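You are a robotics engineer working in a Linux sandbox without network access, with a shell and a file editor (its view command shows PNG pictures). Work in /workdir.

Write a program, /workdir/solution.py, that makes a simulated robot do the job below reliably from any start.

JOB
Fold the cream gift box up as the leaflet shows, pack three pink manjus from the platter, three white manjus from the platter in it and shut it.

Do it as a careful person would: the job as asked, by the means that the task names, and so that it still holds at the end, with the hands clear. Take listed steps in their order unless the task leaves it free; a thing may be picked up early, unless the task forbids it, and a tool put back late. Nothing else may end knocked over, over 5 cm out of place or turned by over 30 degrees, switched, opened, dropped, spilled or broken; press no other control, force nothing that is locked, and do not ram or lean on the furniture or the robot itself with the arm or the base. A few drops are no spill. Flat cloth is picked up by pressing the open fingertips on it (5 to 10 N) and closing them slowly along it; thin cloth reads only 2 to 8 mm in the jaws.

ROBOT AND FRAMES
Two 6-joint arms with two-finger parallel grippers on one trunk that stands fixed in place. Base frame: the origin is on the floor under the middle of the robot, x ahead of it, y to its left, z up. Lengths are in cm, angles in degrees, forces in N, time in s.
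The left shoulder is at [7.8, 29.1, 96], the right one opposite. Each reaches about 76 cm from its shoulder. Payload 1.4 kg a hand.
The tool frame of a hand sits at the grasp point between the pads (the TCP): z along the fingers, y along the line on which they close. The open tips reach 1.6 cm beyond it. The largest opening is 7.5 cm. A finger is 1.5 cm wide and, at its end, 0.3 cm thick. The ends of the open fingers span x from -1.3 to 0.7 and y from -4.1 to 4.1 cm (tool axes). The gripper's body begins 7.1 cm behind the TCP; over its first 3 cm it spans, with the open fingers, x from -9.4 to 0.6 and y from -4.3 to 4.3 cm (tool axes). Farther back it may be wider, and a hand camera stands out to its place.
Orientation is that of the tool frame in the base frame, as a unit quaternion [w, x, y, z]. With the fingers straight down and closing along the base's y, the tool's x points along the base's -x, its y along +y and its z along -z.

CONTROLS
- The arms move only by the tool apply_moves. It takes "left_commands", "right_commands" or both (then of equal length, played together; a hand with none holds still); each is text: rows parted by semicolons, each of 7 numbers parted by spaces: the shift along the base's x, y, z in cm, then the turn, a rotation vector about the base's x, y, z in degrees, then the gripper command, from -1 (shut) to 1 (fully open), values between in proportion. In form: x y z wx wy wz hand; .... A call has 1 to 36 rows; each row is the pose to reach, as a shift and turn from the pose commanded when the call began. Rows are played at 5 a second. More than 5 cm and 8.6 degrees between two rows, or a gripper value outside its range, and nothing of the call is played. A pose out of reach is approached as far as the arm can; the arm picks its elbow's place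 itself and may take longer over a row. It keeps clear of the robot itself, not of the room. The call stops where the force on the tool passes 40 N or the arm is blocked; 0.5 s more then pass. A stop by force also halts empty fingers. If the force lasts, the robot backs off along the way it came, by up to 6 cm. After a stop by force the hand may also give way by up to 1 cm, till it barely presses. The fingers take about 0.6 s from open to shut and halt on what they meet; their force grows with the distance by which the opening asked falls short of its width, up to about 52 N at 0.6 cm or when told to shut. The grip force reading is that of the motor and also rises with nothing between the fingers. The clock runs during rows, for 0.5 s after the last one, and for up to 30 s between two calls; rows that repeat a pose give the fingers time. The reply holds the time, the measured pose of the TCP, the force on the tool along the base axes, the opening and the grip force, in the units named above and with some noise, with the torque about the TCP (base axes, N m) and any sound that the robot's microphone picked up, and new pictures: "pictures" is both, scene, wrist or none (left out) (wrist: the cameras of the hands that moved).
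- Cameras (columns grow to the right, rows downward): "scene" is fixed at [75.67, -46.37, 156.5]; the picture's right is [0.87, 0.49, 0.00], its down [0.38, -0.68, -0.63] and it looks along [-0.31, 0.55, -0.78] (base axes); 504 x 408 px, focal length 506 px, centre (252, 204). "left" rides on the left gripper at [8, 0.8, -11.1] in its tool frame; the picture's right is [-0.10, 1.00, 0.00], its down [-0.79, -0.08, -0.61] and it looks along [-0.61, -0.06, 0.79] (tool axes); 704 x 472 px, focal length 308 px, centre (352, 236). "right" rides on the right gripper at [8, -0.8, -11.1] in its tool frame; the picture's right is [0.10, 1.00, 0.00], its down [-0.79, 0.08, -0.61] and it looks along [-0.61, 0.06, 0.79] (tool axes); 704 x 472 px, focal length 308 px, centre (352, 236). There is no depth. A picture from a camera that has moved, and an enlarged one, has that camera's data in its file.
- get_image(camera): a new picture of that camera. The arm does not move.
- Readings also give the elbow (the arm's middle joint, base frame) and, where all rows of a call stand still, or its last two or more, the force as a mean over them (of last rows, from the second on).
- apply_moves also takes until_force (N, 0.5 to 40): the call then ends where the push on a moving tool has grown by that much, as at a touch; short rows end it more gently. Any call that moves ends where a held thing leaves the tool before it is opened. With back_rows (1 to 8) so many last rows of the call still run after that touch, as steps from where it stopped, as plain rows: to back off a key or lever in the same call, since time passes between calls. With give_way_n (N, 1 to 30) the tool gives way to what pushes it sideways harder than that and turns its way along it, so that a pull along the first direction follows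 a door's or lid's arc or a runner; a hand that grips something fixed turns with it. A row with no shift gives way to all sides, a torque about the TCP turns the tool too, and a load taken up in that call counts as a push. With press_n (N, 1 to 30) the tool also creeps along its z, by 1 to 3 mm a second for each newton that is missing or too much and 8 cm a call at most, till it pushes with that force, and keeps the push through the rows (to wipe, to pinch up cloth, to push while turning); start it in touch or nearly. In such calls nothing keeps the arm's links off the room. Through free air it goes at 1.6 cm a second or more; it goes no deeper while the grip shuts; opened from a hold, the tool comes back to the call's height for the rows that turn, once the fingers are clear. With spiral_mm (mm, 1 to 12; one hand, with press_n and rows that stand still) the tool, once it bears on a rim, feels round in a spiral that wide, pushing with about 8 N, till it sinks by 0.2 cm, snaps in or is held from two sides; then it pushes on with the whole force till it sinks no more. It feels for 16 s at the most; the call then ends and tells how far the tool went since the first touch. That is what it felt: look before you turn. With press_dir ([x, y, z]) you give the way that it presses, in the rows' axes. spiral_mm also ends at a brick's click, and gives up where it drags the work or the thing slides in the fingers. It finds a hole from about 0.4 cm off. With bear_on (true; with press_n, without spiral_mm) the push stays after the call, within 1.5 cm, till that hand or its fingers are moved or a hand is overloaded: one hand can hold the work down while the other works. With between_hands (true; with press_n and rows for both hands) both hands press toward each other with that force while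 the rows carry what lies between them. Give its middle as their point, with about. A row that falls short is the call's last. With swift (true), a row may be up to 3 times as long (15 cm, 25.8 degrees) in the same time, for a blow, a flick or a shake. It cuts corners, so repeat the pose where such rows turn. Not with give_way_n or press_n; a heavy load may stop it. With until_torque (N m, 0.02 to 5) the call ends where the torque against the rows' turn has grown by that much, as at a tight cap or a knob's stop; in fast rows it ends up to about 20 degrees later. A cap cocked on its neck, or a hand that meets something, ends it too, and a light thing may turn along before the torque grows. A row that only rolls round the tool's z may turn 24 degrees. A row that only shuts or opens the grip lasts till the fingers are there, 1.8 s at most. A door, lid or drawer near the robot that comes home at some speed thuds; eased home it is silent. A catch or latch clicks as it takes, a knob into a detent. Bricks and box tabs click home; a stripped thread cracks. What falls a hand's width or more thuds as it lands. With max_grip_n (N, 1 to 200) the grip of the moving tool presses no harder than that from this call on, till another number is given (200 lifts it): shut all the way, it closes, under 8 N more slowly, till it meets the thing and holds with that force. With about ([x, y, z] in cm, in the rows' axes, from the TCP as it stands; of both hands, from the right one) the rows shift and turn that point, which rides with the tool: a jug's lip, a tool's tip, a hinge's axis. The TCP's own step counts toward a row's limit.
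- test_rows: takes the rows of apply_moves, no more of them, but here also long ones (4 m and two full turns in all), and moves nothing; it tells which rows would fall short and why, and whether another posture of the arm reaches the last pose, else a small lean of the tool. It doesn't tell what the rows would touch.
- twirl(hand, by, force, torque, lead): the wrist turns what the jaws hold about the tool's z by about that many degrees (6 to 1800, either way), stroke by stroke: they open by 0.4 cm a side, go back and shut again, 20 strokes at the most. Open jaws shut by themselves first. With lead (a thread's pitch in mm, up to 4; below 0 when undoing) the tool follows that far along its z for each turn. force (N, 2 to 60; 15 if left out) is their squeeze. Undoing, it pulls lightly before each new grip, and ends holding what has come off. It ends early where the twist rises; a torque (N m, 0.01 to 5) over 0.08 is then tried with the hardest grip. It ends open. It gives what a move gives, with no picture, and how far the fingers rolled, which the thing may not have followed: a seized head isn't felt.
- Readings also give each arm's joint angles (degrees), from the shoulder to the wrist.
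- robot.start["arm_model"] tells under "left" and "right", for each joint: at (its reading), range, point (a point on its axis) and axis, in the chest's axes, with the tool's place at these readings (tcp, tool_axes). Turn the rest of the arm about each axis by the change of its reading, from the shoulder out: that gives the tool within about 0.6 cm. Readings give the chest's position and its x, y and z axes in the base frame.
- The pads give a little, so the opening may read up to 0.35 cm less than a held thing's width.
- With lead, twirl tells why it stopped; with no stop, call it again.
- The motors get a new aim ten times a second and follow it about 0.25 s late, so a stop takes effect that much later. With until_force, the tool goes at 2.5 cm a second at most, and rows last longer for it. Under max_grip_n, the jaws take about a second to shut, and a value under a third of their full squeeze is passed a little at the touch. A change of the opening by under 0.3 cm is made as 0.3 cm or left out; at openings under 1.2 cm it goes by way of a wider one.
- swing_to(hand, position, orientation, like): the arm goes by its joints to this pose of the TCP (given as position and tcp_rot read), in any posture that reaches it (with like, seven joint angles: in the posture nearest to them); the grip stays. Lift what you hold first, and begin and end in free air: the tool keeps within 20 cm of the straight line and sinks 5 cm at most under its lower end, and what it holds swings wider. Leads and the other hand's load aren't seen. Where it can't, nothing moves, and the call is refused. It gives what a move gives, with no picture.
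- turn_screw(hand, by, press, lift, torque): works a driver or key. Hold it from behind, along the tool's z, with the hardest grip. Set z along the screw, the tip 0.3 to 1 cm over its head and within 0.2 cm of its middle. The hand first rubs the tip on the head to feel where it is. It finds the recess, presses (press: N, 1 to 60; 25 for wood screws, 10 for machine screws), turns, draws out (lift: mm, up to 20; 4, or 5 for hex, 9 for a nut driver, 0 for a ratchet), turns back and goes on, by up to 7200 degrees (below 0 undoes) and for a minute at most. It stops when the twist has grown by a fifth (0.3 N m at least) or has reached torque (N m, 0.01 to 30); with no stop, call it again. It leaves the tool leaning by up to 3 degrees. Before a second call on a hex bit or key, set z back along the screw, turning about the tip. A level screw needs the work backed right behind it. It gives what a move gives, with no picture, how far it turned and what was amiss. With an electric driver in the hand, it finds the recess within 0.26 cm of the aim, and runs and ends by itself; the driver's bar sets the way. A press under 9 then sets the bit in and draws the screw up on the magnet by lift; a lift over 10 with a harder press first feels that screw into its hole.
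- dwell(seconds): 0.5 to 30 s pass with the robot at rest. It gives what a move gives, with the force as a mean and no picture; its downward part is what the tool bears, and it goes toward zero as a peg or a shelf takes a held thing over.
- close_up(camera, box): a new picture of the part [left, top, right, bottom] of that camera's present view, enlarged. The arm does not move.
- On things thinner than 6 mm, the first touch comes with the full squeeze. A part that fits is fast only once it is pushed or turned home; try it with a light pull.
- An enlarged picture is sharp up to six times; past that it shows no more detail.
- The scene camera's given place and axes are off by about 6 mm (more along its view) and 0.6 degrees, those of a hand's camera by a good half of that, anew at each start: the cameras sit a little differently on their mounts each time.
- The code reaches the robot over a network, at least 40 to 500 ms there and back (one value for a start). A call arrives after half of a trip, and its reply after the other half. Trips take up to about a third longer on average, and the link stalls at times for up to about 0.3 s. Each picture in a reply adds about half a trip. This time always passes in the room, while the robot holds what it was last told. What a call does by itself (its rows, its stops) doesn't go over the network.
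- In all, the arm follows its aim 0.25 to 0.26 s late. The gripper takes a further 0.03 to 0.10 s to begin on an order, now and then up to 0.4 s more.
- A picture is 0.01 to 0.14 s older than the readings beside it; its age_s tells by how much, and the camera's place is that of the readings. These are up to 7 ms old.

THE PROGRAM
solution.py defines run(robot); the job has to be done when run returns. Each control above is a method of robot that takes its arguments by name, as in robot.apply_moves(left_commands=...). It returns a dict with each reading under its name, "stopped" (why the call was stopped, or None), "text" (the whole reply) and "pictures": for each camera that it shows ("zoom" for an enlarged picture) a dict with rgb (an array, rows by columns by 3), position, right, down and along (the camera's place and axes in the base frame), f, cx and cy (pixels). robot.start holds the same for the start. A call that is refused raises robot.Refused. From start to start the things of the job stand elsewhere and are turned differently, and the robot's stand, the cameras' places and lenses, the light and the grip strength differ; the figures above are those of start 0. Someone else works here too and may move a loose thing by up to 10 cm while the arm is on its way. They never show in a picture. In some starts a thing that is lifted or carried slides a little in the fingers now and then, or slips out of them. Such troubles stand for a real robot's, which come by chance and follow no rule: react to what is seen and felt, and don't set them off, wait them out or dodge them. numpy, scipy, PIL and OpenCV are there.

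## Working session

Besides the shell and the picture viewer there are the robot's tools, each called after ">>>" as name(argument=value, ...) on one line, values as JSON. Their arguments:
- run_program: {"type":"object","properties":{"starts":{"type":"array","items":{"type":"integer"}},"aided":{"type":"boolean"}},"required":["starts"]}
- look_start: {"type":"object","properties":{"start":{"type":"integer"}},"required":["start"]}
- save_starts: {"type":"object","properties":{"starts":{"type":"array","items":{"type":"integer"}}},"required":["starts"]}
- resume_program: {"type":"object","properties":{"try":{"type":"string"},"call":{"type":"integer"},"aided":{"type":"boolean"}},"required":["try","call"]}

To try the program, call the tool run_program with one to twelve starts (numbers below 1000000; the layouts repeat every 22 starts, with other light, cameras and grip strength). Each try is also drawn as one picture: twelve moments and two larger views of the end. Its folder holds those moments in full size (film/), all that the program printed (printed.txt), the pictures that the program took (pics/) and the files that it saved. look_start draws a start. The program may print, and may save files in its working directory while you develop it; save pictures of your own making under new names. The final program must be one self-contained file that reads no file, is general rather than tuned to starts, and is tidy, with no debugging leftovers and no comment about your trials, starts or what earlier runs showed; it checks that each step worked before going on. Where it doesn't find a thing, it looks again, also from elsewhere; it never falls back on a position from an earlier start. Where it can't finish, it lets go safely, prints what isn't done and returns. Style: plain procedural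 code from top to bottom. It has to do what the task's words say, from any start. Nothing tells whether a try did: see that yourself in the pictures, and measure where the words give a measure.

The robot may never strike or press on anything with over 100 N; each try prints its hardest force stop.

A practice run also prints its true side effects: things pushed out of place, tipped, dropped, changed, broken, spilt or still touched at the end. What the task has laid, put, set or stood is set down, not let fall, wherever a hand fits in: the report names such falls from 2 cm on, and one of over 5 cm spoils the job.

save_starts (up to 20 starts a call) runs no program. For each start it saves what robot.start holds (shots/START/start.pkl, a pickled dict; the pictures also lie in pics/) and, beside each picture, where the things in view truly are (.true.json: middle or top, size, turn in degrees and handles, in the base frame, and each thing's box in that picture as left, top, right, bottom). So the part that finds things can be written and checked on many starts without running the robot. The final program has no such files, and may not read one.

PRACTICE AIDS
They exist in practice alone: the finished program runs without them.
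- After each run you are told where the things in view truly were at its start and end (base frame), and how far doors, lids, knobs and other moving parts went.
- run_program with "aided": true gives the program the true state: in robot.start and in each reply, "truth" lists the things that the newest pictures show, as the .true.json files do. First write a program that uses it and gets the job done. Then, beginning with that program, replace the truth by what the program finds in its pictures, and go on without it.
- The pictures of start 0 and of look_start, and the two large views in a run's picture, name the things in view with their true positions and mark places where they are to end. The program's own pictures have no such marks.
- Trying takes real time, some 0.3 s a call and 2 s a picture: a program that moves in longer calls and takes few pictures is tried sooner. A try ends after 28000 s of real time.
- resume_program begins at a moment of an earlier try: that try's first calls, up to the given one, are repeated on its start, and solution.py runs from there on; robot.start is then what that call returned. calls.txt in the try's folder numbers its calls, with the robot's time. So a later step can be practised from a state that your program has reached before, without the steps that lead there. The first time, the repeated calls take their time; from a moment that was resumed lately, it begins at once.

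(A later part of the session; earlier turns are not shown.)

```bash
cd /workdir; cat src/4_see.py
```

```text
# ---------------------------------------------------------------- pictures

def project(view, points):
    d = (points - view['eye']) @ view['axes']
    return view['f'] * d[..., :2] / np.maximum(d[..., 2:], 1) + view['centre']


def given(picture):
    """The camera's axes and place as the robot tells them."""
    axes = np.c_[picture['right'], picture['down'], picture['along']]
    return Rotation.from_matrix(axes).as_matrix(), np.array(picture['position'], float)


def view_of(picture, axes, eye):
    """A picture with its camera, the tones of its red and blue, and a mask of what the robot leaves free."""
    rgb = picture['rgb']
    tone = cv2.GaussianBlur(np.log(rgb[..., ::2] + np.float32(20)), (0, 0), 0.8)
    return dict(rgb=rgb, tone=tone, free=np.ones(rgb.shape[:2], np.uint8), axes=axes, eye=eye,
                size=np.array(rgb.shape[1::-1]), f=picture['f'], centre=np.array([picture['cx'], picture['cy']]) - 0.5)


def scale_at(view, point):
    """Pixels to a cm."""
    return view['f'] / np.maximum((point - view['eye']) @ view['axes'][:, 2], 1)


def scene_view(points=None, margin=3.0):
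    """A new view of the scene camera, enlarged round the points if there are any."""
    if points is None:
        picture = call('get_image', camera='scene')['pictures']['scene']
    else:
        size, pixels = S['scene']['size'], project(S['scene'], points)
        low, high = np.clip([pixels.min(0), pixels.max(0)], 0, size)
        half = size * np.clip(np.max(((high - low) / 2 + margin * scale_at(S['scene'], points[0])) / size), 0.14, 0.5)
        middle = np.clip((low + high) / 2, half, size - half)
        picture = call('close_up', camera='scene', box=[int(v) for v in (*(middle - half), *(middle + half))])['pictures']['zoom']
    return masked(view_of(picture, S['scene']['axes'], S['scene']['eye']))


def masked(view):
    """Leave out of a view what the crossbar and the arms may hide."""
    free = np.ones_like(view['free'])
    corners = project(view, BAR[0] + (BAR[1] + 0.7) * list(product((-1, 1), repeat=3)))
    cv2.fillConvexPoly(free, cv2.convexHull(corners.astype(np.int32)), 0)
    for h in HANDS:
        shoulder, elbow = true_chain(h, joints(h))[2][1:3]
        centres = np.r_[balls(h, joints(h), S['reply'][h + '_finger_gap']), np.linspace(shoulder, elbow, 6)]
        for centre, radius in zip(centres, np.r_[RADII, [4.5] * 6]):
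            if (centre - view['eye']) @ view['axes'][:, 2] > 10:
                x, y = project(view, centre)
                cv2.circle(free, (int(x), int(y)), int((1.1 * radius + 0.7) * scale_at(view, centre)), 0, -1)
    return dict(view, free=free)


def sample(view, layer, points):
    """A layer of the view at the pixels that show the points; zero outside the picture."""
    pixels = project(view, points).astype(np.float32)
    return cv2.remap(view[layer], pixels.reshape(-1, pixels.shape[-2], 2), None, cv2.INTER_NEAREST).astype(float)


def hand_view(h):
    """A new view of a hand's camera, without its dark fingers."""
    picture = call('get_image', camera=h)['pictures'][h]
    view = view_of(picture, *camera_pose(h, joints(h)))
    dark = cv2.morphologyEx((view['rgb'].max(2) < 95).astype(np.uint8), cv2.MORPH_OPEN, np.ones((9, 9)))
    return dict(view, free=1 - cv2.dilate(dark, np.ones((7, 7))), picture=picture, joints=joints(h))


# ---------------------------------------------------------------- matching outlines

def edge_maps(view, reach):
    """For eight directions: how much more of an edge runs within reach of each pixel than round about."""
    gx, gy = (cv2.Sobel(view['tone'], -1, *order) / 8 for order in ((1, 0), (0, 1)))
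    disc = cv2.getStructuringElement(cv2.MORPH_ELLIPSE, (2 * int(0.7 * reach) + 1,) * 2)
    maps = []
    for c, s in turn(np.outer(np.arange(8) * 22.5, UP))[:, :2, 0].tolist():
        clear = np.maximum(((c * gx + s * gy) ** 2 - 4 * (c * gy - s * gx) ** 2).sum(-1), 0)
        clear = cv2.GaussianBlur(clear / (clear + 0.03 ** 2) * view['free'], (0, 0), 0.8)
        near = cv2.GaussianBlur(cv2.dilate(clear, disc), (0, 0), 0.5 * reach)
        maps.append((near - 0.15 - 0.7 * cv2.blur(near, (int(20 + 6 * reach),) * 2)) * view['free'])
    return np.pad(maps, ((0, 0), (1, 1), (1, 1)))


def support(view, maps, points, steps, shifts=np.zeros((1, 3))):
    """The length of an outline, in cm, that the picture bears out less what it denies, for each shift of it."""
    run = project(view, points + steps) - project(view, points)
    direction = np.round(np.arctan2(run[:, 0], -run[:, 1]) * 8 / np.pi).astype(int) % 8
    pixels = np.clip(project(view, points + shifts[:, None]) + 1.5, 0, np.array(maps.shape[:0:-1]) - 1).astype(int)
    return maps[direction, pixels[..., 1], pixels[..., 0]] @ (np.hypot(*run.T) / scale_at(view, points))


def grid(span, step):
    marks = step * np.arange(-round(span / step), round(span / step) + 1)
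    return np.array([(x, y, 0) for x in marks for y in marks])


def locate(view, outline, place, span, swing, step):
    """The place and axes, within span and swing of those given, at which an outline fits the picture best."""
    maps, shifts, found = edge_maps(view, max(1.5, step * scale_at(view, place[0]))), grid(span, step), []
    for yaw in 4 * step * np.arange(-round(swing / 4 / step), round(swing / 4 / step) + 1):
        axes = turn(yaw * UP) @ place[1]
        scores = support(view, maps, *outline((place[0], axes)), shifts)
        found.append((scores.max(), (place[0] + shifts[scores.argmax()], axes)))
    return max(found, key=lambda o: o[0])[1]


def refine(view, drawn, spread, ranges):
    """Fit unknowns to the nearest edges; returns them, and the share of the outline in sight that fits.

    drawn(x) gives pixels on the outline, pixels a step further along it, whether the picture has to darken
    to the right of it, and whether it is in sight."""
    x = np.zeros(len(spread))
    for reach in ranges:
        pixels, ahead, darkens, shown = drawn(x)
        shown = shown & np.all((pixels > 2) & (pixels < view['size'] - 3), 1)
        shown[shown] = view['free'][tuple(pixels[shown].astype(int).T[::-1])]
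        if shown.sum() < 8:
            return x, 0.0
        pixels, run = pixels[shown], (ahead - pixels)[shown]
        normal, offsets = unit(run[:, ::-1] * [-1, 1] + 1e-9), np.arange(-reach - 1, reach + 1.1, 0.5)
        line = (pixels[:, None] + offsets[:, None] * normal[:, None]).astype(np.float32)
        tone = cv2.remap(view['tone'], line, None, cv2.INTER_LINEAR, borderMode=cv2.BORDER_REPLICATE)
        fall = tone[:, :-2] - tone[:, 2:]
        slope = np.where(darkens[shown, None], fall @ [0.4, 1.0], np.hypot(fall[..., 0], fall[..., 1]))
        slope = slope * cv2.remap(view['free'], line, None, cv2.INTER_NEAREST)[:, 1:-1]
        before, here, after = slope[:, :-2], slope[:, 1:-1], slope[:, 2:]
        peaks = here * (here > before) * (here >= after) * (here > 0.025)
        rank = peaks / (peaks + 0.1) * np.exp(-0.5 * (offsets[2:-2] / reach) ** 2)
        pick = np.arange(len(pixels)), rank.argmax(1)
        error = offsets[2:-2][pick[1]] + 0.25 * (after - before)[pick] / np.maximum(2 * here - before - after, 1e-6)[pick]
        error = np.where(rank[pick] > 0, error, 99)
        J = np.stack([dot(drawn(x + 0.02 * d)[0][shown] - pixels, normal) / 0.02 for d in np.diag(spread)], 1)
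        noise, change = max(0.5, reach / 4), np.zeros(len(x))
        for _ in range(6):
            weight = rank[pick] / (1 + ((error - J @ change) / noise) ** 2) / (3 * noise) ** 2
            change = np.linalg.solve(J.T @ (weight[:, None] * J) + np.eye(len(x)), J.T @ (weight * error) - x / spread)
        x = x + change * spread
    return x, np.mean(np.abs(error - J @ change) < 1.2)


def shifted(place, x):
    return place[0] + [x[0], x[1], 0], turn(x[2] * UP) @ place[1]


def along_outline(corners, step=0.6):
    """Points spread along a polygon's sides, and the steps between them, anticlockwise."""
    corners = np.array(corners, float)
    if cv2.contourArea(corners.astype(np.float32), oriented=True) < 0:
        corners = corners[::-1]
    for a, b in zip(corners, np.roll(corners, -1, 0)):
        count = int(round(np.linalg.norm(b - a) / step))
        for i in range(count):
            yield np.r_[a + (b - a) * (i + 0.5) / count, 0], np.r_[(b - a) / count, 0]


# ---------------------------------------------------------------- seeing the box

@lru_cache(maxsize=None)
def card():
    """The blank as a raster of panel numbers, and points on the outline of both faces of each panel."""
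    y, x = np.mgrid[-20:33:0.05, -17:17:0.05]
    sheet, rows = np.full(x.shape, 255, np.uint8), []
    for i, (*_, corners) in enumerate(PANELS.values()):
        cv2.fillPoly(sheet, [np.round((np.array(corners) + [17, 20]) * 20).astype(np.int32)], i)
    outlines = [(i, 1, v[3]) for i, v in enumerate(PANELS.values())] + [(0, -1, SLOT), (0, -1, mirror(SLOT))]
    for (i, sense, corners), face in product(outlines, (1, -1)):
        for point, step in along_outline(corners):
            outward = sense * unit(cross(step, UP))
            beyond = panel_at(sheet, point + 0.08 * outward)
            crease = max(i, beyond) if beyond != 255 and sense > 0 else 0
            rows.append((i, face, point + 0.15 * (1 + face) * UP, face * sense * step, outward, crease))
    return (sheet, *map(np.array, zip(*rows)))


def panel_at(sheet, points):
    cells = np.clip((points[..., :2] + [17.025, 20.025]) * 20, 0, np.array(sheet.shape[::-1]) - 1).astype(int)
    return sheet[cells[..., 1], cells[..., 0]]


def box_edges(view, box, angles, without=()):
    """Points and steps on the card's edges; which of them border on a dark cut face, and which are in sight."""
    sheet, owner, face, flat, steps, outward, crease = card()
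    R, t = map(np.array, zip(*panel_poses(angles).values()))
    eye = apply(R.swapaxes(1, 2), (view['eye'] - box[0]) @ box[1] - t)
    points, sight = apply(R[owner], flat) + t[owner], unit(eye[owner] - flat)
    there = np.array([name not in without for name in PANELS])
    bent = np.array([abs(angles.get(name, 0)) > 35 and name not in without for name in PANELS])
    facing, cut = sight[:, 2] * face > 0, (0.3 * dot(sight, outward) * scale_at(view, box[0]) > 1.0) & (crease == 0)
    shown = there[owner] & np.where(crease > 0, facing & (face < 0) & bent[crease], facing | cut)
    for i in np.flatnonzero(there & ((t[:, 2] != 0) | (R[:, 2, 2] < 1))):
        local = (points[shown] - t[i]) @ R[i]
        f = (0.15 - local[:, 2:]) / (eye[i, 2] - local[:, 2:] + 1e-9)
        hit = panel_at(sheet, local + f * (eye[i] - local)) == i
        shown[shown] = ~(hit & (f[:, 0] > 0.003) & (f[:, 0] < 1) & (owner[shown] != i))
    lying = (points[:, 2] < 0.5) & (crease == 0) & (owner > 0)
    return box[0] + points @ box[1].T, apply((box[1] @ R)[owner], steps), cut | lying, shown


def box_outline(view, box, angles, without=()):
    """The edges in sight, each counted once."""
    points, steps, _, shown = box_edges(view, box, angles, without)
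    return points[shown], steps[shown]


def draw(view, points, steps, darkens, shown):
    return project(view, points), project(view, points + steps), darkens, shown


def family(names):
    """The panels named and all that hang on them."""
    found = set(names)
    for name, (parent, *_) in PANELS.items():
        if parent in found:
            found.add(name)
    return found


def bent(angles, name, value):
    """The angles with one crease changed; the two creases of the wall top count as one."""
    return {**angles, **(strip_at(angles.get('fw', 0), value) if name == 'wt' else {name: value})}


def find_creases(view, maps, box, angles, names, trust):
    """Try the whole swing of each crease named, from the base outward, keeping the likeliest few."""
    best, names = [(0.0, angles)], [name for name in PANELS if name in names and name != 'iw']
    for i, name in enumerate(names):
        step, last = (1.5 if name in ('fw', 'bw', 'l') else 3), (186 if name == 'wt' else 150 if name[-1] == 'e' else 120)
        values, found = np.arange(-15 if name[-1] == 'e' else -3, last, step), []
        expected = angles.get(name, 0) + (name == 'wt') * angles.get('iw', 0)
        doubts = trust * np.interp(np.abs(values - expected), [3, 12, 40, 180], [0, 0.5, 1, 1.3])
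        for doubt, so_far in best:
            trials = [bent(so_far, name, value) for value in values]
            scores = np.array([support(view, maps, *box_outline(view, box, trial, family(names[i + 1:])))[0] for trial in trials])
            scores = np.r_[-999, scores - doubts - doubt, -999]
            peaks = np.flatnonzero((scores[1:-1] > scores[:-2]) & (scores[1:-1] >= scores[2:]))
            found += [(scores[k + 1], doubt + doubts[k], trials[k]) for k in peaks]
        best = [o[1:] for o in sorted(found, key=lambda o: -o[0])[:3]]
    return best[0][1]


def fit_box(view, box, angles, loose):
    """The box's place and the angles of the loose creases, fitted closely, and how well they fit."""
    def state(x):
        return shifted(box, x), {**angles, **{name: angles.get(name, 0) + v for name, v in zip(loose, x[3:])}}

    spread = np.r_[0.5, 0.5, 2, [4.0] * len(loose)]
    x, fit = refine(view, lambda x: draw(view, *box_edges(view, *state(x))), spread, (5, 3, 2, 2))
    return (*state(x), fit)


def read_box(view, box, creases):
    """What a view shows of the box, when the given creases have been worked on."""
    angles, moved = S['angle'], family(creases)
    box = locate(view, lambda place: box_outline(view, place, angles, moved), box, 2.5, 7, 0.25)
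    maps = edge_maps(view, 0.2 * scale_at(view, box[0]))
    angles = find_creases(view, maps, box, angles, creases, 1.0)
    loose = [name for name in PANELS if name in creases or abs(angles.get(name, 0)) > 3 and name not in S['fixed']]
    for name in loose:
        angles = find_creases(view, maps, box, angles, [name], 1.0 if name in creases else 4.0)
    best = fit_box(view, box, angles, loose)
    for name, other in product(creases, (S['angle'], {})):
        rival = {**best[1], **{k: other.get(k, 0) for k in ([name, 'iw'] if name == 'wt' else [name])}}
        if name != 'iw' and max(abs(rival[k] - best[1].get(k, 0)) for k in rival) > 15:
            best = max(best, fit_box(view, box, rival, loose), key=lambda o: o[2] + 0.02 * (o is best))
    return best


def corners_of(box, angles=None):
    """All corners of the card, were the box at the given place."""
    poses = panel_poses(S['angle'] if angles is None else angles)
    corners = np.concatenate([np.c_[PANELS[k][3], np.zeros(len(PANELS[k][3]))] @ R.T + t for k, (R, t) in poses.items()])
    return box[0] + corners @ box[1].T


def glance(box, creases):
    """Read the box from a view that has room for it also with the given creases flat."""
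    view = scene_view(np.r_[corners_of(box), corners_of(box, {**S['angle'], **dict.fromkeys(creases, 0)})])
    seen('look', view, creases, read_box(view, box, creases), box)  #D
< truncated lines 281-337 >
...rray([6.9, 10.9, 0.4])
MANJU = np.array([(1.9, -1.4), (2.1, -1.1), (2.24, -0.75), (2.3, -0.35), (2.28, 0), (2.17, 0.35), (1.95, 0.7),
                  (1.6, 1.0), (1.15, 1.23), (0.6, 1.37), (0, 1.4)])


def in_box(point):
    x, y, z = (point - S['box'][0]) @ S['box'][1]
    return abs(x) < 10 and abs(y) < 7.5 and z < 5


def pinkness(rgb):
    return (rgb[..., 0] + rgb[..., 2] - 2 * rgb[..., 1]) / (rgb.sum(-1) + 30)


def platter_edges(view, place, grown=(0, 0)):
    """The platter's outline: its foot on the camera's side and its top on the others."""
    points, steps = map(np.array, zip(*along_outline(PLATTER[:2] * [(1, 1), (-1, 1), (-1, -1), (1, -1)])))
    points, steps = points * (1 + np.r_[grown, 0] / PLATTER) @ place[1].T, steps @ place[1].T
    far = dot(cross(steps, UP), view['eye'] - place[0] - points) < 0
    return place[0] + points + np.outer(far, 2 * PLATTER[2] * UP), -steps


def find_platter(view, place, span, swing, settled=False):
    """Find the platter round a place. Where its edge may be mistaken, a settled place yields only to a clear shift."""
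    known, place = place[0], locate(view, lambda place: platter_edges(view, place), place, span, swing, 0.5)
    every = np.ones(len(platter_edges(view, place)[0]), bool)
    x, fit = refine(view, lambda x: draw(view, *platter_edges(view, shifted(place, x), x[3:]), every, every),
                    np.array([0.5, 0.5, 2, 0.3, 0.3]), (8, 5, 3, 2))
    centre, axes = shifted(place, x)
    if fit > 0.5 and (not settled or np.linalg.norm(centre - known) > 2):
        S['things']['platter'] = centre + PLATTER[2] * UP, axes, PLATTER + np.r_[x[3:], 0]
    return fit > 0.5


def manju_edges(view, centre):
    """The outline of a manju as the camera sees it."""
    axes = frame(centre - view['eye'], view['axes'][:, 0])
    around = turn(np.outer(np.arange(0, 360, 9), UP))[..., 0] @ axes.T
    level = np.hypot(around[:, 0], around[:, 1]) + 1e-6
    radius, height = MANJU[np.argmax(np.c_[level, around[:, 2]] @ MANJU.T, 1)].T
    return centre + around * [1, 1, 0] * (radius / level)[:, None] + np.outer(height, UP), 0.35 * cross(around, axes[:, 2])


def resting(view, point):
    """Where on the line of sight through a point a manju's middle is when it lies on what is there."""
    def at(height):
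        return point + (view['eye'] - point) * (TABLE + height + 1.4 - point[2]) / (view['eye'] - point)[2]

    centre, axes, half = S['things']['platter']
    if np.all(np.abs((at(0.8) - centre) @ axes)[:2] < half[:2] + 0.5):
        return at(0.8)
    return at(0.3 if panel_at(card()[0], (at(0.3) - S['box'][0]) @ S['box'][1]) != 255 else 0)


def find_manjus(view, centre, span, shaded=False):
    """The manjus that a view shows round a point, the clearest first. In a hand's shadow the outline alone counts."""
    maps, found = edge_maps(view, max(1.5, 0.2 * scale_at(view, centre))), []
    tile = min(span, 4)
    shifts = grid(tile, 0.2)
    middles = centre + grid(2 * tile * np.ceil((span - tile) / tile / 2), 2 * tile)
    scores = np.concatenate([support(view, maps, *manju_edges(view, middle), shifts) for middle in middles])
    places = (middles[:, None] + shifts).reshape(-1, 3)
    while scores.max() > 4.0:
        place, score = places[scores.argmax()], scores.max()
        scores = scores * (np.linalg.norm(places - place, axis=1) > 3)
        top = sample(view, 'rgb', place + 0.3 * UP + grid(0.9, 0.3))[0]
        colour, upper = np.median(top, 0), manju_edges(view, place)[0][:, 2] > place[2] - 0.9
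        pink = pinkness(colour) > 0.035
        if shaded or colour[2] > (0.55 if pink else 0.7) * colour[0] > 55 and top[:, 1].std() < 0.15 * colour[1]:
            x, fit = refine(view, lambda x: draw(view, *manju_edges(view, place + [*x, 0]), upper & False, upper),
                            np.array([0.5, 0.5]), (5, 3, 2))
            found.append(dict(colour='pink' if pink else 'white', at=resting(view, place + [*x, 0])))
            found[-1].update(score=score, rgb=colour, fit=fit)  #D
    return found


def match_manjus(found):
    """Give each manju that isn't packed the nearest one seen of its colour."""
    taken = [m['at'] for m in S['manjus'] if m['packed'] or m['seen']]
    pairs = [(np.linalg.norm(m['at'] - f['at']), m, f) for m in S['manjus'] for f in found if m['colour'] == f['colour']]
    for _, manju, sighting in sorted(pairs, key=lambda o: o[0]):
        if not (manju['packed'] or manju['seen']) and all(np.linalg.norm(sighting['at'] - p) > 3.5 for p in taken):
            manju.update(at=sighting['at'], seen=True)
            taken.append(manju['at'])
    return all(m['packed'] or m['seen'] for m in S['manjus'])


def look_at_food():
    """Find the platter and the manjus that aren't packed: first on it, then in the box, then round about."""
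    for manju in S['manjus']:
        manju['seen'] = False
    for span in (1, 13):
        centre, axes, _ = S['things']['platter']
        view = scene_view(centre + grid(10 + span, 10 + span), 0)
        if find_platter(view, (centre - PLATTER[2] * UP, axes), span + 1, 3 * span, beside_platter(S['box']) < 4):
            break
    centre = S['things']['platter'][0] + 1.8 * UP
    found = find_manjus(view, centre, 12)
    seen_food(view, found)  #D
    if not match_manjus(found):
        around = sorted(centre + grid(20, 20), key=lambda p: np.linalg.norm(p - S['box'][0]))
        for centre in [W(0, 0, 1.7)] + [p for p in around if (p @ BEARING)[1] < S['back'] - 10]:
            view = scene_view(centre + grid(11, 11), 0)
            found = find_manjus(view, centre, 12)
            seen_food(view, found)  #D
            if match_manjus(found):
                break


def sight_manju(h, manju):
    """Where the hand that stands over a manju sees it. If the card hides it, a second look from afar has to show it unmoved."""
    view = hand_view(h)
    view['free'][:] = 1
    found = find_manjus(view, manju['at'], 2.0, shaded=True)
    seen_food(view, found, h)  #D
    if found and found[0]['colour'] == manju['colour'] and np.linalg.norm(found[0]['at'] - manju['at']) < 1.3:
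        return found[0]['at']
    if np.linalg.norm(manju.get('missed', 0) - manju['at']) < 0.6:
        return manju['at']
    manju['missed'] = manju['at']
    raise Trouble('the hand does not see the manju at its place')


# ---------------------------------------------------------------- finding the things and calibrating
FINGERTIPS = np.array([[0.58, -3.96, 1.58], [0.58, 3.96, 1.58]])
STANCES = [(10, 0, 0, 0), (30, 20, 45, -4), (45, 0, 0, 3), (30, -20, -45, 0), (20, 10, -10, 5),
           (38, -10, 20, -3), (15, -15, 30, 2), (25, 15, -30, -2)]


def fit_camera(view, box, doubt=1.0, tries=1):
    """The view with its camera so placed that it shows the flat blank at the given place; and how well it fits."""
    def moved(x):
        return dict(view, axes=turn((first + x)[:3]) @ view['axes'], eye=view['eye'] + (first + x)[3:])

    edges, spread, found = box_edges(view, box, {}), np.repeat([doubt, doubt ** 0.5], 3), []
    ranges = [reach for reach in (45, 30, 30, 20, 20, 12, 12, 8, 5, 3, 2, 2) if reach < 12 * doubt]
    for attempt in range(tries):
        first = S['dice'].normal(size=6) * spread * 0.7 * (attempt > 0)
        x, fit = refine(view, lambda x: draw(moved(x), *edges), spread, ranges)
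        found.append((moved(x), fit))
        if fit > 0.9:
            break
    return max(found, key=lambda o: o[1])


def over_blank(h, pitch, side, roll, shift):
    """A free pose from which the hand's camera looks at the blank."""
    options = []
    for back, across in product(range(-12, 29, 4), (-6, 0, 6)):
        target = W(shift + across, -2, 0) - back * radial(h, W(0, 0, 0))
        R = tool(h, target, pitch, side, roll)
        sight, camera = R @ [-0.35, 0, 0.93], R @ [8, 0, -12.7]
        p = target + sight * (10 + camera[2]) / sight[2] - camera
        options.append((np.hypot(back, across) / 10, h, [way(p, R, 7.5)], ()))
    return [o['path'][0] for o in ranked(options, enough=3.0) if o['room'] > 2][:1]


def note_mount(h, picture):
    """Add to what is known of where the camera is meant to sit on the hand."""
    axes, eye = given(picture)
    T, O = chain(h, np.array(S['reply'][h + '_joint angles'])[JOINTS])[:2]
    S['mounts'][h].append(np.r_[rotvec(O.T @ axes), (eye - T) @ O])
    mean = np.mean(S['mounts'][h], 0)
    S['mount'][h] = turn(mean[:3]), mean[3:]


def views_of_blank(h):
    """Pictures of the flat blank from several postures, each with its camera's true place in the box frame."""
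    views, (o, B) = [], S['box']
    for stance in STANCES:
        for w in over_blank(h, *stance) if len(views) < 5 else ():
            travel(h, w['p'], w['R'], 7.5)
            move(hold=1, **{h: way()})
            view = hand_view(h)
            note_mount(h, view.pop('picture'))
            view, fit = fit_camera(view, S['box'], 4.0, tries=12)
            D.setdefault('cal', []).append(dict(view, tone=0, box=(o, B), fit=fit))  #D
            if fit > 0.86:
                views.append(dict(view, axes=B.T @ view['axes'], eye=(view['eye'] - o) @ B))
    park(h)
    return views


def fingertip_pixel(red, guess):
    x0, y0 = int(guess[0]) - 25, int(guess[1]) - 25
    patch = cv2.GaussianBlur(red.astype(np.float32), (0, 0), 0.7)[y0:y0 + 60, x0:x0 + 50]
    low, high = np.percentile(patch[45:], 15), np.median(patch[:8])
    dark = np.clip((high - patch) / (high - low), 0, 1)
    labels = cv2.connectedComponents(cv2.morphologyEx((dark > 0.5).astype(np.uint8), cv2.MORPH_OPEN, np.ones((3, 3))))[1]
    ys, xs = np.nonzero(labels == np.bincount(labels[-1], labels[-1] > 0).argmax())
    top = ys.min()
    column = xs[ys <= top + 2].mean()
    profile = map_coordinates(dark, [np.arange(top - 3, top + 3), np.full(6, column)], order=1)
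    return np.array([x0 + column, y0 + top + 2.5 - np.clip(profile / max(profile[-1], 0.1), 0, 1).sum()])


def calibrate(views):
    """Fit both arms' errors and the blank's place to the hands' views; returns the place and the typical misfit."""
    def tips(h, cal):
        R, t = S['mount'][h]
        return project(dict(views[h][0], axes=turn(cal[21:24]) @ R, eye=t + cal[24:27]), FINGERTIPS)

    def unknowns(x):
        return shifted(S['box'], x[:3]), dict(zip(HANDS, CAL_MEAN + x[3:].reshape(2, -1) * CAL_SPREAD))

    def errors(x):
        (o, B), cal = unknowns(x)
        found = [x]
        for h in HANDS:
            found.append((tips(h, cal[h]) - fingers[h]).ravel() / 0.5)
            for view in views[h]:
                axes, eye = camera_pose(h, view['joints'], cal[h])
                found.append(rotvec(axes @ (B @ view['axes']).T) / 0.15)
                found.append((eye + 22 * axes[:, 2] - o - B @ (view['eye'] + 22 * view['axes'][:, 2])) / 0.05)
        return np.concatenate(found)

    reds = {h: np.max([view['rgb'][..., 0] for view in views[h]], 0) for h in HANDS}
    fingers = {h: np.array([fingertip_pixel(reds[h], guess) for guess in tips(h, CAL_MEAN)]) for h in HANDS}
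    fit = least_squares(errors, np.zeros(3 + 2 * len(CAL_MEAN)), loss='soft_l1', f_scale=2.5, max_nfev=20)
    box, S['cal'] = unknowns(fit.x)
    return box, np.sqrt(np.mean(fit.fun[len(fit.x):] ** 2))


def find_blank(aside):
    """The flat blank's place by the scene camera, and an enlarged view of it."""
    park(*HANDS, aside=aside)
    view = scene_view()
    box = locate(view, lambda place: [v[::3] for v in box_outline(view, place, {})],
                 (np.array([42.0, 10.0, TABLE]), BEARING), 28, 90, 0.7)
    view = scene_view(corners_of(box))
    box = read_box(view, box, ())[0]
    if fit_camera(view, box)[1] < 0.6:
        raise Trouble('the blank is not to be seen')
    return box, view


def find_food():
    """Find the platter, beginning at what is pink, and the manjus on it."""
    view, points = scene_view(), np.array([50, 0, TABLE + 2.5]) + grid(45, 0.7)
    rgb = sample(view, 'rgb', points)[0]
    pink = points[(pinkness(rgb) > 0.06) & (rgb[:, 2] > 0.95 * rgb[:, 1]) & (rgb[:, 0] > 120)]
    if not len(pink) or not find_platter(view, (np.median(pink, 0) - 2.5 * UP, BEARING), 12, 90):
        raise Trouble('the platter is not to be seen')
    centre = S['things']['platter'][0] + 1.8 * UP
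    view = scene_view(centre + grid(11, 11), 0)
    found = find_manjus(view, centre, 12)
    seen_food(view, found)  #D
    S['manjus'] = []
    for colour in ('pink', 'white'):
        S['manjus'] += [dict(m, seen=True, packed=False) for m in found if m['colour'] == colour][:3]
    if len(S['manjus']) < 6:
        raise Trouble('the manjus are not all to be seen')


def find_bounds():
    """Note how far the box may go: back to the leaflet that leans behind the blank, and forward to the table's edge."""
    u, v, _ = (corners_of(S['box']) @ BEARING).T
    S['back'] = v.max()
    axes = BEARING @ turn([-15, 0, 0])
    S['things']['leaflet'] = BEARING @ [u.mean(), v.max() + 1.5, TABLE] + 20 * axes[:, 1], axes, np.array([40, 20, 32.0])
    view, ahead = scene_view(), v.min() - np.arange(1, 20, 0.5)
    strips = np.array([[(x, y, TABLE) for x in u.mean() + np.arange(40)] for y in ahead]) @ BEARING.T
    change = np.abs(sample(view, 'tone', strips[2:]) - sample(view, 'tone', strips[:-2])).max(-1)
    edge = np.flatnonzero(np.median(change, 1) > 0.15)
    S['front'] = ahead[edge[0] + 1] if len(edge) else v.min()


def survey():
    """Find the things, and measure the errors of the arms and the cameras on the flat blank."""
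    pictures = S['robot'].start['pictures']
    camera = view_of(pictures['scene'], *given(pictures['scene']))
    S['mounts'] = {h: [] for h in HANDS}
    for h in HANDS:
        note_mount(h, pictures[h])
    for attempt in range(4):
        S['scene'] = {key: camera[key] for key in ('axes', 'eye', 'size', 'f', 'centre')}
        try:
            S['box'] = find_blank(attempt % 2)[0]
            find_food()
            find_bounds()
            views = {h: views_of_blank(h) for h in HANDS}
            (o, B), view = find_blank(attempt % 2)
            if np.abs(corners_of((o, B)) - corners_of(S['box'])).max() > 0.8 or min(map(len, views.values())) < 4:
                raise Trouble('the hands have too few good views of the blank')
            S['box'], misfit = calibrate(views)
            spin = S['box'][1] @ B.T
            view = dict(view, axes=spin @ view['axes'], eye=S['box'][0] + spin @ (view['eye'] - o))
            view, fit = fit_camera(view, S['box'])
            print('   calibrated', round(misfit, 2), round(fit, 2), np.round([v['fit'] for v in D['cal']], 2)); dump('cal', D.pop('cal'))  #D
            if misfit < 2 and fit > 0.6:
                S['scene'].update(axes=view['axes'], eye=view['eye'])
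                find_food()
                find_bounds()
                look()  #D
                return
        except Trouble as trouble:
            print('Looking round: %s' % trouble)
            withdraw()
    raise Trouble('the things could not be found and measured')
```

```bash
cd /workdir; cat src/1_core.py src/2_box.py; sed -n 1,140p src/5_fold.py
```

```text
"""Fold a mailer gift box from its flat blank, pack six manjus in it and shut it.

Lengths are in cm, angles in degrees and forces in N. The box frame has its origin on the table
under the middle of the base panel, with x to the box's right and y from its front to its lid.
"""
import re
from contextlib import suppress
from functools import lru_cache
from itertools import product

import numpy as np
import cv2
from scipy.ndimage import map_coordinates
from scipy.optimize import least_squares
from scipy.spatial.distance import cdist
from scipy.spatial.transform import Rotation

HANDS = ('left', 'right')
OTHER = {'left': 'right', 'right': 'left'}
SIDE = {'left': 1, 'right': -1}
TABLE = 72.0
JOINTS = [0, 1, 3, 4, 5, 6]
CHEST = np.array([0.0, 0.0, 96.0])
LAG = np.array([0.33, 0.8, 0.45, 0.35, 0.45, 0.3])
GIVE = np.degrees(1 / np.array([80.0, 80.0, 80.0, 10.0, 10.0, 10.0]))
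MASSES = np.triu(np.ones((6, 6)))[:, 1:] * [0.137, 0.098, 0.044, 0.039, 0.088]
MASS_PLACES = (np.eye(6)[1:] + np.eye(6)[[2, 3, 3, 4, 5]]) / 2
TIP = np.array([0.0, 0.0, 1.6])
PALM = np.array([-9.0, 0.0, -7.1])
UP = np.array([0.0, 0.0, 1.0])
SKEW = np.cross(np.eye(3), np.eye(3)[:, None]).reshape(3, 9)
BEARING = np.array([[1, 1, 0], [-1, 1, 0], [0, 0, 2 ** 0.5]]) / 2 ** 0.5  # the box's axes when both arms reach it best
S = {}  # all that is known of the robot and the things on the table


class Trouble(Exception):
    """A step that could not be done."""


class NoRoom(Trouble):
    """The arms cannot get at the work where it lies."""


class Stop(Trouble):
    """The robot has ended a move before its last row."""


class Slip(Stop):
    """What lay between the fingers has left them."""


# ---------------------------------------------------------------- geometry

def unit(v):
    v = np.array(v, float)
    return v / np.sqrt(dot(v, v))[..., None]


def dot(a, b):
    return (a * b).sum(-1)


def cross(a, b):
    return apply(skew(a), b)


def skew(v):
    return (v @ SKEW).reshape(*v.shape[:-1], 3, 3)


def apply(R, v):
    return (R @ np.asarray(v, float)[..., None])[..., 0]


def turn(v):
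    """Rotation matrices of rotation vectors in degrees."""
    v = np.radians(v)
    K, a = skew(v), np.sqrt(dot(v, v) + 1e-16)[..., None, None]
    return np.eye(3) + np.sin(a) / a * K + 2 * (np.sin(a / 2) / a) ** 2 * K @ K


def rotvec(R):
    v = np.array([R[2, 1] - R[1, 2], R[0, 2] - R[2, 0], R[1, 0] - R[0, 1]]) / 2
    sine, cosine = np.sqrt(v @ v), (R[0, 0] + R[1, 1] + R[2, 2] - 1) / 2
    if cosine < -0.9:
        return np.degrees(Rotation.from_matrix(R).as_rotvec())
    return np.degrees(v * np.arctan2(sine, cosine) / max(sine, 1e-15))


def frame(z, x):
    """Tool axes from the fingers' direction and a hint for its x axis."""
    z = unit(z)
    x = unit(x - z * dot(z, x)[..., None])
    return np.stack([x, cross(z, x), z + 0 * x], -1)


# ---------------------------------------------------------------- arm model

def chain(h, q):
    """Nominal TCP, tool axes, joint points and joint axes at one or many sets of angles."""
    m = S['arm'][h]
    R = turn(m['axis'] * (q - m['at'])[..., None])
    for j in range(1, 6):
        R[..., j, :, :] = R[..., j - 1, :, :] @ R[..., j, :, :]
    links = apply(R, np.diff(m['point'], axis=0, append=[m['tcp']]))
    ends = CHEST + m['point'][0] + np.cumsum(links, -2)
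    return ends[..., 5, :], R[..., 5, :, :] @ m['axes'], ends - links, apply(R, m['axis'])


def gravity_torques(O, P, A):
    centres = MASS_PLACES @ P
    centres[..., 4, :] += 4 * O[..., 2]
    return cross(A, MASSES @ centres - MASSES.sum(1)[:, None] * P)[..., 2] * -1


def true_chain(h, q, cal=None):
    """As chain, with the joint offsets, the sag and the mounting found by calibration."""
    c = S['cal'][h] if cal is None else cal
    T, O, P, A = chain(h, q + c[0:6] + c[6:12] * gravity_torques(*chain(h, q)[1:]))
    R, pivot = turn(c[12:15]), np.array([40.0, 15.0, 72.0])
    shift = pivot + c[15:18] - R @ pivot
    return (T + O @ c[18:21]) @ R.T + shift, R @ O, P @ R.T + shift, A @ R.T


def solve(h, p, R, q, model=true_chain, rounds=40):
    """Joint angles for a TCP pose, and how far they fall short of it."""
    lo, hi = S['arm'][h]['range']
    for _ in range(rounds):
        T, O, P, A = model(h, q)
        e = np.r_[p - T, 20 * np.radians(rotvec(R @ O.T))]
        if np.abs(e).max() < 0.005:
            break
        J = np.r_[cross(A, T - P).T, 20 * A.T]
        d = np.degrees(np.linalg.solve(J.T @ J + 0.3 * np.eye(6), J.T @ e))
        q = np.clip(q + d * min(1, 25 / np.abs(d).max()), lo + 1.5, hi - 1.5)
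    return q, np.abs(e).max()


def joints(h):
    """Measured joint angles, with the play of the first joint taken off."""
    q = np.array(S['reply'][h + '_joint angles'])[JOINTS]
    q[0] -= 0.16 * np.tanh((S['sent'][h][0] - q[0]) / 0.1)
    return q


def pose(h):
    """Where the middle between the fingertips truly is, and the tool's axes."""
    T, O = true_chain(h, joints(h))[:2]
    return T + O @ TIP, O


# ---------------------------------------------------------------- motion

def begin(robot):
    S.update(robot=robot, reply=robot.start, arm={}, cal={}, mount={}, sent={}, command={}, aim={}, grip={},
             lag={}, push={}, things={}, manjus=[], angle={}, attempt=0, cramped=0, clicks=0, slack=1.2, holder=None,
             pushed=np.zeros(3), unsure=set(), fixed=set(), dice=np.random.default_rng(1))
    for h in HANDS:
        m = robot.start['arm_model'][h]
        part = {k: np.array(m[k], float)[JOINTS] for k in ('at', 'point', 'axis', 'range')}
        S['arm'][h] = dict(at=part['at'], point=part['point'], axis=unit(part['axis']),
                           range=part['range'].T, tcp=np.array(m['tcp']),
                           axes=Rotation.from_matrix(np.array(m['tool_axes']).T).as_matrix())
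        S['cal'][h] = CAL_MEAN.copy()
        S['grip'][h] = 7.5
        restart(h)


def restart(h, measured=None):
    """Take the measured pose as the commanded one, as the robot does at a stop."""
    S['sent'][h] = np.array(S['reply'][h + '_joint angles'])[JOINTS] if measured is None else measured
    S['command'][h] = chain(h, S['sent'][h])[:2]
    S['aim'][h] = S['sent'][h].copy()
    S['lag'][h], S['push'][h] = np.zeros(6), np.zeros(3)


def reset_command(h):
    """A stop leaves the commanded pose known only roughly; in free air, tell the robot what it is to be."""
    if h in S['unsure'] or np.linalg.norm(miss(h)) > 1.5:
        S['unsure'].discard(h)
        print('   off', h, miss(h))  #D
        p, R = S['command'][h]
        call('swing_to', hand=h, position=p.tolist(), orientation=np.roll(Rotation.from_matrix(R).as_quat(), 1).tolist(),
             like=list(S['reply'][h + '_joint angles']))
        print('   reset', h, miss(h))  #D


def call(name, **arguments):
    try:
        reply = getattr(S['robot'], name)(**arguments)
    except S['robot'].Refused as refusal:
        raise Trouble('%s was refused: %s' % (name, refusal))
    if 'left_position' in reply:
        S['reply'] = reply
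    S['clicks'] += sum(heard.count('click') for heard in re.findall(r'heard.*', reply['text']))
    return reply


def aim(h):
    """The fingertip pose that the hand was last sent to."""
    T, O = true_chain(h, S['aim'][h])[:2]
    return T + O @ TIP, O


def way(p=None, R=None, gap=None, push=None, **angle):
    """A waypoint: fingertip place, tool axes, opening and a force to exert. None keeps the last."""
    return dict(p=None if p is None else np.array(p, float), R=R, gap=gap, push=push, angle=angle)


def plan(paths, speed=3.0, spin=6.0):
    """Rows of joint angles, opening and force that lead through the waypoints of each hand."""
    rows = {h: [] for h in paths}
    last = {h: (*aim(h), S['grip'][h], S['push'][h], S['aim'][h]) for h in paths}
    for i in range(max(len(v) for v in paths.values())):
        goal, n = {}, 1
        for h, path in paths.items():
            w = path[i] if i < len(path) else way()
            goal[h] = [old if w[k] is None else w[k] for k, old in zip(('p', 'R', 'gap', 'push'), last[h])]
            n = max(n, np.linalg.norm(goal[h][0] - last[h][0]) / speed,
                    np.linalg.norm(rotvec(goal[h][1] @ last[h][1].T)) / spin,
                    np.linalg.norm(np.subtract(goal[h][3], last[h][3])) / 2.0)
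        n = int(np.ceil(n - 1e-3))
        for h in paths:
            p0, R0, gap0, push0, q = last[h]
            p1, R1, gap1, push1 = goal[h]
            for f in np.arange(1, n + 1) / n:
                R = turn(f * rotvec(R1 @ R0.T)) @ R0
                q, short = solve(h, p0 + f * (p1 - p0) - R @ TIP, R, q)
                if short > S['slack']:
                    print('   short', h, short, f, q, S['aim'][h], S['reply'][h + '_joint angles'], posture(h, p1, R1, 0))  #D
                    raise Trouble('the %s hand cannot reach %s' % (h, np.round(p1, 1)))
                rows[h].append((q, gap0 + f * (gap1 - gap0), push0 + f * (np.array(push1) - push0)))
            last[h] = (p1, R1, gap1, np.array(push1, float), q)
    return rows


def led(h, q, push, point=TIP):
    """The joint angles to ask for so that the soft joints, at q, exert a force with a point of the hand."""
    T, O, P, A = chain(h, q)
    lo, hi = S['arm'][h]['range']
    torque = apply(cross(A, (T + O @ point)[..., None, :] - P), push) / 100
    return np.clip(q + torque * (GIVE + S['cal'][h][6:12]), lo + 1.1, hi - 1.1)


def asked(rows):
    """What to ask for in each row: the joints are led by their friction and force, in steps that a row allows."""
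    last = {h: {key: S[key][h] for key in ('aim', 'lag', 'command')} for h in rows}
    for row in zip(*rows.values()):
        goal = {}
        for h, (q, gap, push) in zip(rows, row):
            lag = np.clip(last[h]['lag'] + 4 * (q - last[h]['aim']), -LAG, LAG)
            sent = led(h, q, push) + lag
            goal[h] = dict(sent=sent, aim=q, lag=lag, grip=gap, push=push, command=chain(h, sent)[:2])
        steps = {h: between(last[h]['command'], goal[h]['command']) for h in rows}
        n = int(max(max(np.linalg.norm(shift) / 4.8, np.linalg.norm(spin) / 8.3) for shift, spin in steps.values())) + 1
        for f in np.arange(1, n + 1) / n:
            yield {h: dict(goal[h], command=(last[h]['command'][0] + f * shift, turn(f * spin) @ last[h]['command'][1]))
                   for h, (shift, spin) in steps.items()}
        last = goal


def between(start, end):
    """The shift and the turn from one pose to another."""
    return end[0] - start[0], rotvec(end[1] @ start[1].T)


def play(rows, hold=0, **options):
    """Send planned rows, and keep track of what the robot takes as commanded."""
    waiting = list(asked({h: r + r[-1:] * hold for h, r in rows.items()}))
    while waiting:
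        batch, commands = waiting[:36], {}
        for h in rows:
            lines = [np.r_[(*between(S['command'][h], row[h]['command']), np.clip(row[h]['grip'] / 3.75 - 1, -1, 1))] for row in batch]
            commands[h + '_commands'] = '; '.join(' '.join('%.3f' % v for v in line) for line in lines)
        lagging = {h: np.array(S['reply'][h + '_joint angles'])[JOINTS] - S['aim'][h] for h in rows}
        aims = [dict(S['aim'])] * 3 + [{h: row[h]['aim'] for h in rows} for row in batch]
        reply = call('apply_moves', pictures='none', **commands, **options)
        short = re.search(r'out of reach[^:]*: rows? (\d+).*?short by ([\d.]+) cm and ([\d.]+)', reply['text'])
        slip = re.search(r'row (\d+).*held thing left', reply['stopped'] or '')
        played = int((slip or short).group(1)) if slip or short else len(batch)
        for h in rows:
            for key, value in batch[played - 1][h].items():
                S[key][h] = value
        for h in HANDS if reply['stopped'] else ():
            restart(h, aims[played][h] + lagging[h] if slip and h in rows else None)
        S['unsure'].update(HANDS if reply['stopped'] else rows if short else ())
        if reply['stopped']: print('   joints', *[S['reply'][h + '_joint angles'] for h in rows], *[S['reply'][h + '_contact_force'] for h in rows], *[batch[-1][h]['sent'].round() for h in rows])  #D
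        if slip:
            raise Slip('what was held has left the fingers')
        if reply['stopped'] or (short and float(short.group(2)) + float(short.group(3)) / 5 > S['slack']):
            raise Stop('the move ended early: %s' % (reply['stopped'] or 'out of reach'))
        waiting = waiting[played:]


def move(speed=3.0, spin=6.0, hold=0, options=None, **paths):
    """Lead one hand or both through waypoints, at so many cm and degrees a row."""
    paths = {h: w if isinstance(w, list) else [w] for h, w in paths.items()}
    if paths:
        play(plan(paths, speed, spin), hold, **(options or {}))


def miss(h):
    """How far the fingertips are from where they were sent."""
    return aim(h)[0] - pose(h)[0]


def settle(h, within=0.25):
    """Take out what friction has left of a free hand's error."""
    p, R = aim(h)
    for _ in range(3):
        error = p - pose(h)[0]
        if np.linalg.norm(error) < within or np.linalg.norm(error) > 1.5:
            return
        move(hold=1, **{h: way(aim(h)[0] + 0.7 * error, R)})


# ---------------------------------------------------------------- calibration
# joint offsets, sag per N m, base turn and shift, tool shift, camera turn and shift
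CAL_MEAN = np.r_[np.zeros(6), 0, 0.05, 0.03, 0.52, 0.6, 0, 0, -0.9, 0, 0, 0, 0.3, np.zeros(9)]
CAL_SPREAD = np.r_[1, 1, 1, 1.5, 1.5, 4, 1e-3, 0.02, 0.04, 0.1, 0.3, 1e-3, [0.6] * 3, [0.8] * 3, [0.1] * 3, [0.35] * 3, [0.35] * 3]


def camera_pose(h, q, cal=None):
    c = S['cal'][h] if cal is None else cal
    T, O = true_chain(h, q, c)[:2]
    R, t = S['mount'][h]
    return O @ turn(c[21:24]) @ R, T + O @ (t + c[24:27])


# ---------------------------------------------------------------- the box

def mirror(outline):
    return [(-x, y) for x, y in outline][::-1]


WALL = [(10.15, -7.35), (15.2, -7.35), (15.2, 7.35), (10.15, 7.35)]
BACK_EAR = [(10.45, 7.35), (15.0, 7.35), (15.0, 11.25), (14.0, 13.2), (10.45, 13.2)]
FRONT_EAR = [(x, -y) for x, y in BACK_EAR][::-1]
WING = [(9.75, 13.35), (10.55, 13.65), (11.75, 14.55), (13.05, 16.3), (13.95, 18.15), (13.95, 24.75), (9.75, 26.35)]
TAB = [(3.95, -18.22), (3.95, -18.52), (7.2, -18.52), (7.2, -18.22), (9.55, -18.22), (9.85, -13.44)]
SLOT = [(3.75, -7.15), (7.4, -7.15), (7.4, -6.69), (3.75, -6.69)]
# The flat blank: parent, a point on the crease, its axis and the outline of the base, the right and left sides,
# their back and front ears, the front wall, wall top and inner wall, the back wall, the lid, its wings and its flap.
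PANELS = {
    'base': (None, (0, 7.65), (-1, 0), [(-10.15, -7.65), (10.15, -7.65), (10.15, 7.65), (-10.15, 7.65)]),
    'rs': ('base', (10.15, 0), (0, -1), WALL),
    'ls': ('base', (-10.15, 0), (0, 1), mirror(WALL)),
    'rbe': ('rs', (0, 7.33), (1, 0), BACK_EAR),
    'lbe': ('ls', (0, 7.33), (1, 0), mirror(BACK_EAR)),
    'rfe': ('rs', (0, -7.33), (-1, 0), FRONT_EAR),
    'lfe': ('ls', (0, -7.33), (-1, 0), mirror(FRONT_EAR)),
    'fw': ('base', (0, -7.65), (-1, 0), [(-10.25, -12.75), (10.25, -12.75), (10.25, -7.65), (-10.25, -7.65)]),
    'wt': ('fw', (0, -12.75), (-1, 0), [(-9.85, -13.44), (9.85, -13.44), (9.85, -12.75), (-9.85, -12.75)]),
    'iw': ('wt', (0, -13.44), (-1, 0), mirror(TAB) + TAB),
    'bw': ('base', (0, 7.65), (1, 0), [(-10.15, 7.65), (10.15, 7.65), (10.15, 12.78), (-10.15, 12.78)]),
    'l': ('bw', (0, 12.78), (1, 0), [(-9.75, 12.78), (9.75, 12.78), (9.75, 27.1), (-9.75, 27.1)]),
    'rlw': ('l', (9.75, 0), (0, -1), WING),
    'llw': ('l', (-9.75, 0), (0, 1), mirror(WING)),
    'lf': ('l', (0, 27.1), (1, 0), [(-9.2, 27.1), (9.2, 27.1), (8.05, 31.35), (-8.05, 31.35)]),
}
TITLES = {'rs': 'right side', 'ls': 'left side', 'rbe': 'right back ear', 'lbe': 'left back ear',
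          'rfe': 'right front ear', 'lfe': 'left front ear', 'rlw': 'right wing', 'llw': 'left wing', 'lf': 'tuck flap'}
MIDDLES = {name: np.r_[(np.min(v[3], 0) + np.max(v[3], 0)) / 2, 0.15] for name, v in PANELS.items()}
HALVES = np.array([np.r_[np.ptp(v[3], axis=0) / 2, 0.15] for v in PANELS.values()])


def panel_poses(angle):
    """For each panel, the turn and shift that take its flat place to its folded one (box frame)."""
    poses = {}
    for name, (parent, point, axis, _) in PANELS.items():
        R, t = poses.get(parent, (np.eye(3), np.zeros(3)))
        hinge, Rh = np.array([*point, 0.15]), turn(np.array([*axis, 0.0]) * angle.get(name, 0.0))
        poses[name] = R @ Rh, t + R @ (hinge - Rh @ hinge)
    return poses


def strip_at(fw, total):
    """The front wall's angle, with a total bend shared out between the two creases of the wall top."""
    top = np.interp(total, [-20, 0, 130, 180], [-5, 0, 12, 66])
    return dict(fw=fw, wt=top, iw=total - top)


def on_panel(name, x, y, **changes):
    """A point in the middle of the card and the panel's axes, in the base frame."""
    R, t = panel_poses({**S['angle'], **changes})[name]
    o, B = S['box']
    return o + B @ (R @ [x, y, 0.15] + t), B @ R


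def W(x, y, z):
    """A point of the box frame in the base frame."""
    return S['box'][0] + V(x, y, z)


def V(x, y, z):
    """A direction of the box frame in the base frame."""
    return apply(S['box'][1], [x, y, z])


def leaning(z, camera):
    """Tool axes from the directions of the fingers and of the camera's side, in the box frame."""
    return frame(V(*z), V(*camera))


def touching(R, edge, normal, outward, depth):
    """Fingertip place at which the shut fingers, reaching over a panel's edge by depth, touch its face; and the point of touch."""
    tips = np.array([(x, y, 0) for x in (0.6, -0.55) for y in (0.22, -0.22)]) @ R.T
    rays = np.array([(x, y, -1) for x in (0, -0.9) for y in (0.175, -0.175)]) @ R.T
    sunk = -depth - (tips @ outward).min()
    length = np.clip(-(tips @ outward + sunk) / np.maximum(rays @ outward, 1e-3), 0, 4)
    corners = np.r_[tips, tips + length[:, None] * rays]
    first = corners[np.argmax(corners @ normal)]
    place = edge + sunk * outward - (0.15 + first @ normal) * normal
    return place, place + first


# ---------------------------------------------------------------- holding the box and working on it

def persist(what, done, step, creases, place=None, tries=7):
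    """Repeat a step, each time a little differently, until a look at the box shows that it has worked."""
    cramped = 0
    for attempt in range(tries + 1):
        if done():
            return
        if attempt == tries:
            raise Trouble('could not ' + what)
        if place:
            S['attempt'], S['cramped'] = attempt, cramped
            place()
        S['attempt'] = attempt
        try:
            step()
        except Trouble as trouble:
            print('Trying to %s: %s' % (what, trouble))
            cramped += isinstance(trouble, NoRoom)
            withdraw()
        S['attempt'] = 0
        look(*creases)


def angle(name):
    return S['angle'].get(name, 0.0)


def finger(R, toward, point, gap, push, **state):
    """A waypoint that puts the tip of one finger, the one that lies in the direction given, at a point."""
    return way(point - np.sign(R[:, 1] @ toward) * gap / 2 * R[:, 1], R, gap, push, **state)


def holds(spots, path, force, states=()):
    """Ways for a hand to press the card down at one of the spots while the path is played."""
    strongest = max((w['push'] * [1, 1, 0] for w in path if w['push'] is not None), key=np.linalg.norm)
    states = [w['angle'] for w, v in zip(path, path[1:] + [way()]) if w['angle'] != v['angle']] + list(states)
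    moments = [way(push=np.zeros(3), **state) for state in states] + [way(push=-0.7 * strongest)]

    def helpers(h):
        options = []
        for (x, y, extra), pitch, side in product(spots, (-15, 0, 15, 25, 35, 45), range(-30, 31, 15)):
            p = W(x, y, 0.3)
            load = force * (max(0, pitch - 15) / 150 * radial(h, p) - UP)
            for roll in range(-90, 91, 45):
                R = tool(h, p, pitch, side, roll)
                cost = extra + abs(pitch) / 60 + max(0, pitch - 25) / 15 + abs(side) / 40 + abs(roll) / 300
                path = [dict(w, p=p, R=R, gap=0.0, push=load + w['push']) for w in moments] + [way(p - 2.5 * R[:, 2], R, 0.0)]
                options.append((cost, h, path, ('table',)))
        return options
    return helpers


def in_line(a, b):
    """The cost of holding beside the line of the working hand's push."""
    w = max((w for w in a['path'] if w['push'] is not None), key=lambda w: np.linalg.norm(w['push'][:2]))
    return abs(cross(w['p'] - b['path'][0]['p'], w['push'])[2]) / 22


def take_places(options, spots, what, force, extra=in_line, states=()):
    """Choose a path, set the other hand lightly on the box and go to the path's beginning."""
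    a, b = choose_pair(options, holds(spots, options[0][2], force, states), what, extra)
    h, w = b['hand'], b['path'][0]
    travel(h, w['p'] - 2.5 * w['R'][:, 2], w['R'], 0.0, confirm_box)
    S['holder'] = h
    move(speed=0.7, **{h: [way(w['p'] + 0.4 * UP), way(w['p'], push=6 * unit(w['push']))]})
    if pose(h)[0][2] > TABLE + 1.5:
        raise Trouble('the holding hand has met something')
    travel(a['hand'], *[a['path'][0][key] for key in ('p', 'R', 'gap')])
    return a, b


def work(a, b, path, speed=1.0, hold=0, **options):
    """Play a path while the other hand presses, with each waypoint's share of its load, and takes up most of the sideways force."""
    load = b['path'][0]['push']
    counter = [way(push=None if w['push'] is None else w.get('share', 1) * load - 0.7 * w['push'] * [1, 1, 0]) for w in path]
    for left in range(4, 0, -1):
        try:
            move(speed=speed, hold=hold, options=options, **{a['hand']: path, b['hand']: counter})
            break
        except Slip:
            show('slip')  #D
            if left == 1 or len(path) > 1:
                raise
    if np.linalg.norm(miss(a['hand'])) > 3:
        raise Trouble('the %s hand is held up' % a['hand'])


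def eased(path, share):
    return [dict(w, share=share) for w in path]


def trimmed(a, b, w):
    """Go to a waypoint, adding to the push what the hand's error shows to be missing."""
    h = a['hand']
    for _ in range(5):
        work(a, b, [dict(w, push=w['push'] + a.setdefault('trim', np.zeros(3)))], 0.6)
        T, O, P, A = chain(h, S['aim'][h])
        J = np.radians(cross(A, T + O @ TIP - P))
        trim = a['trim'] + 0.7 * np.linalg.solve(0.573 * J.T @ (GIVE[:, None] * J), miss(h))
        a['trim'] = trim * min(1, 8 / max(np.linalg.norm(trim), 1e-6))
        if np.linalg.norm(miss(h)) < 0.45:
            break


def back_off(a, b, path):
    """Let the panel spring back along the given waypoints, and lift the hand."""
    path = [dict(w, push=np.zeros(3)) for w in path]
    work(a, b, path + [way(path[-1]['p'] + 3.5 * UP)])


def release(h):
    p, R = aim(h)
    with suppress(Stop):
        move(**{h: way(push=np.zeros(3))})
    move(speed=1.0, **{h: way(p - 2.5 * R[:, 2])})
    S['holder'] = None


def leave(a, b):
    release(b['hand'])
    park(a['hand'], b['hand'])


# ---------------------------------------------------------------- moving the box
DODGES = [(0, 0, 0), (0, -2, 7), (0, 1.5, -7), (-2.5, -3, 0), (2.5, 1, 5), (-3, 0, -5)]  # shifts and turns off a work place


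def side_grips():
    """Ways to take the box by a standing side."""
    options = []
    for h, (name, sx), y, camera, lean in product(HANDS, (('ls', -1), ('rs', 1)), (-4, 0, 3, 5.5), (-1, 1), (0, 0.3, 0.6)):
        if angle(name) > 60:
            R = leaning((0, lean, -1), (0, camera, 0))
            p = on_panel(name, sx * 13.2, y)[0]
            path = [way(p - 4 * R[:, 2], R, 4.0), way(p, R, 4.0), way(p, R, 0.0)]
            options.append((abs(y - 3) / 10 + 2 * lean, h, path, (name,)))
    return options
```

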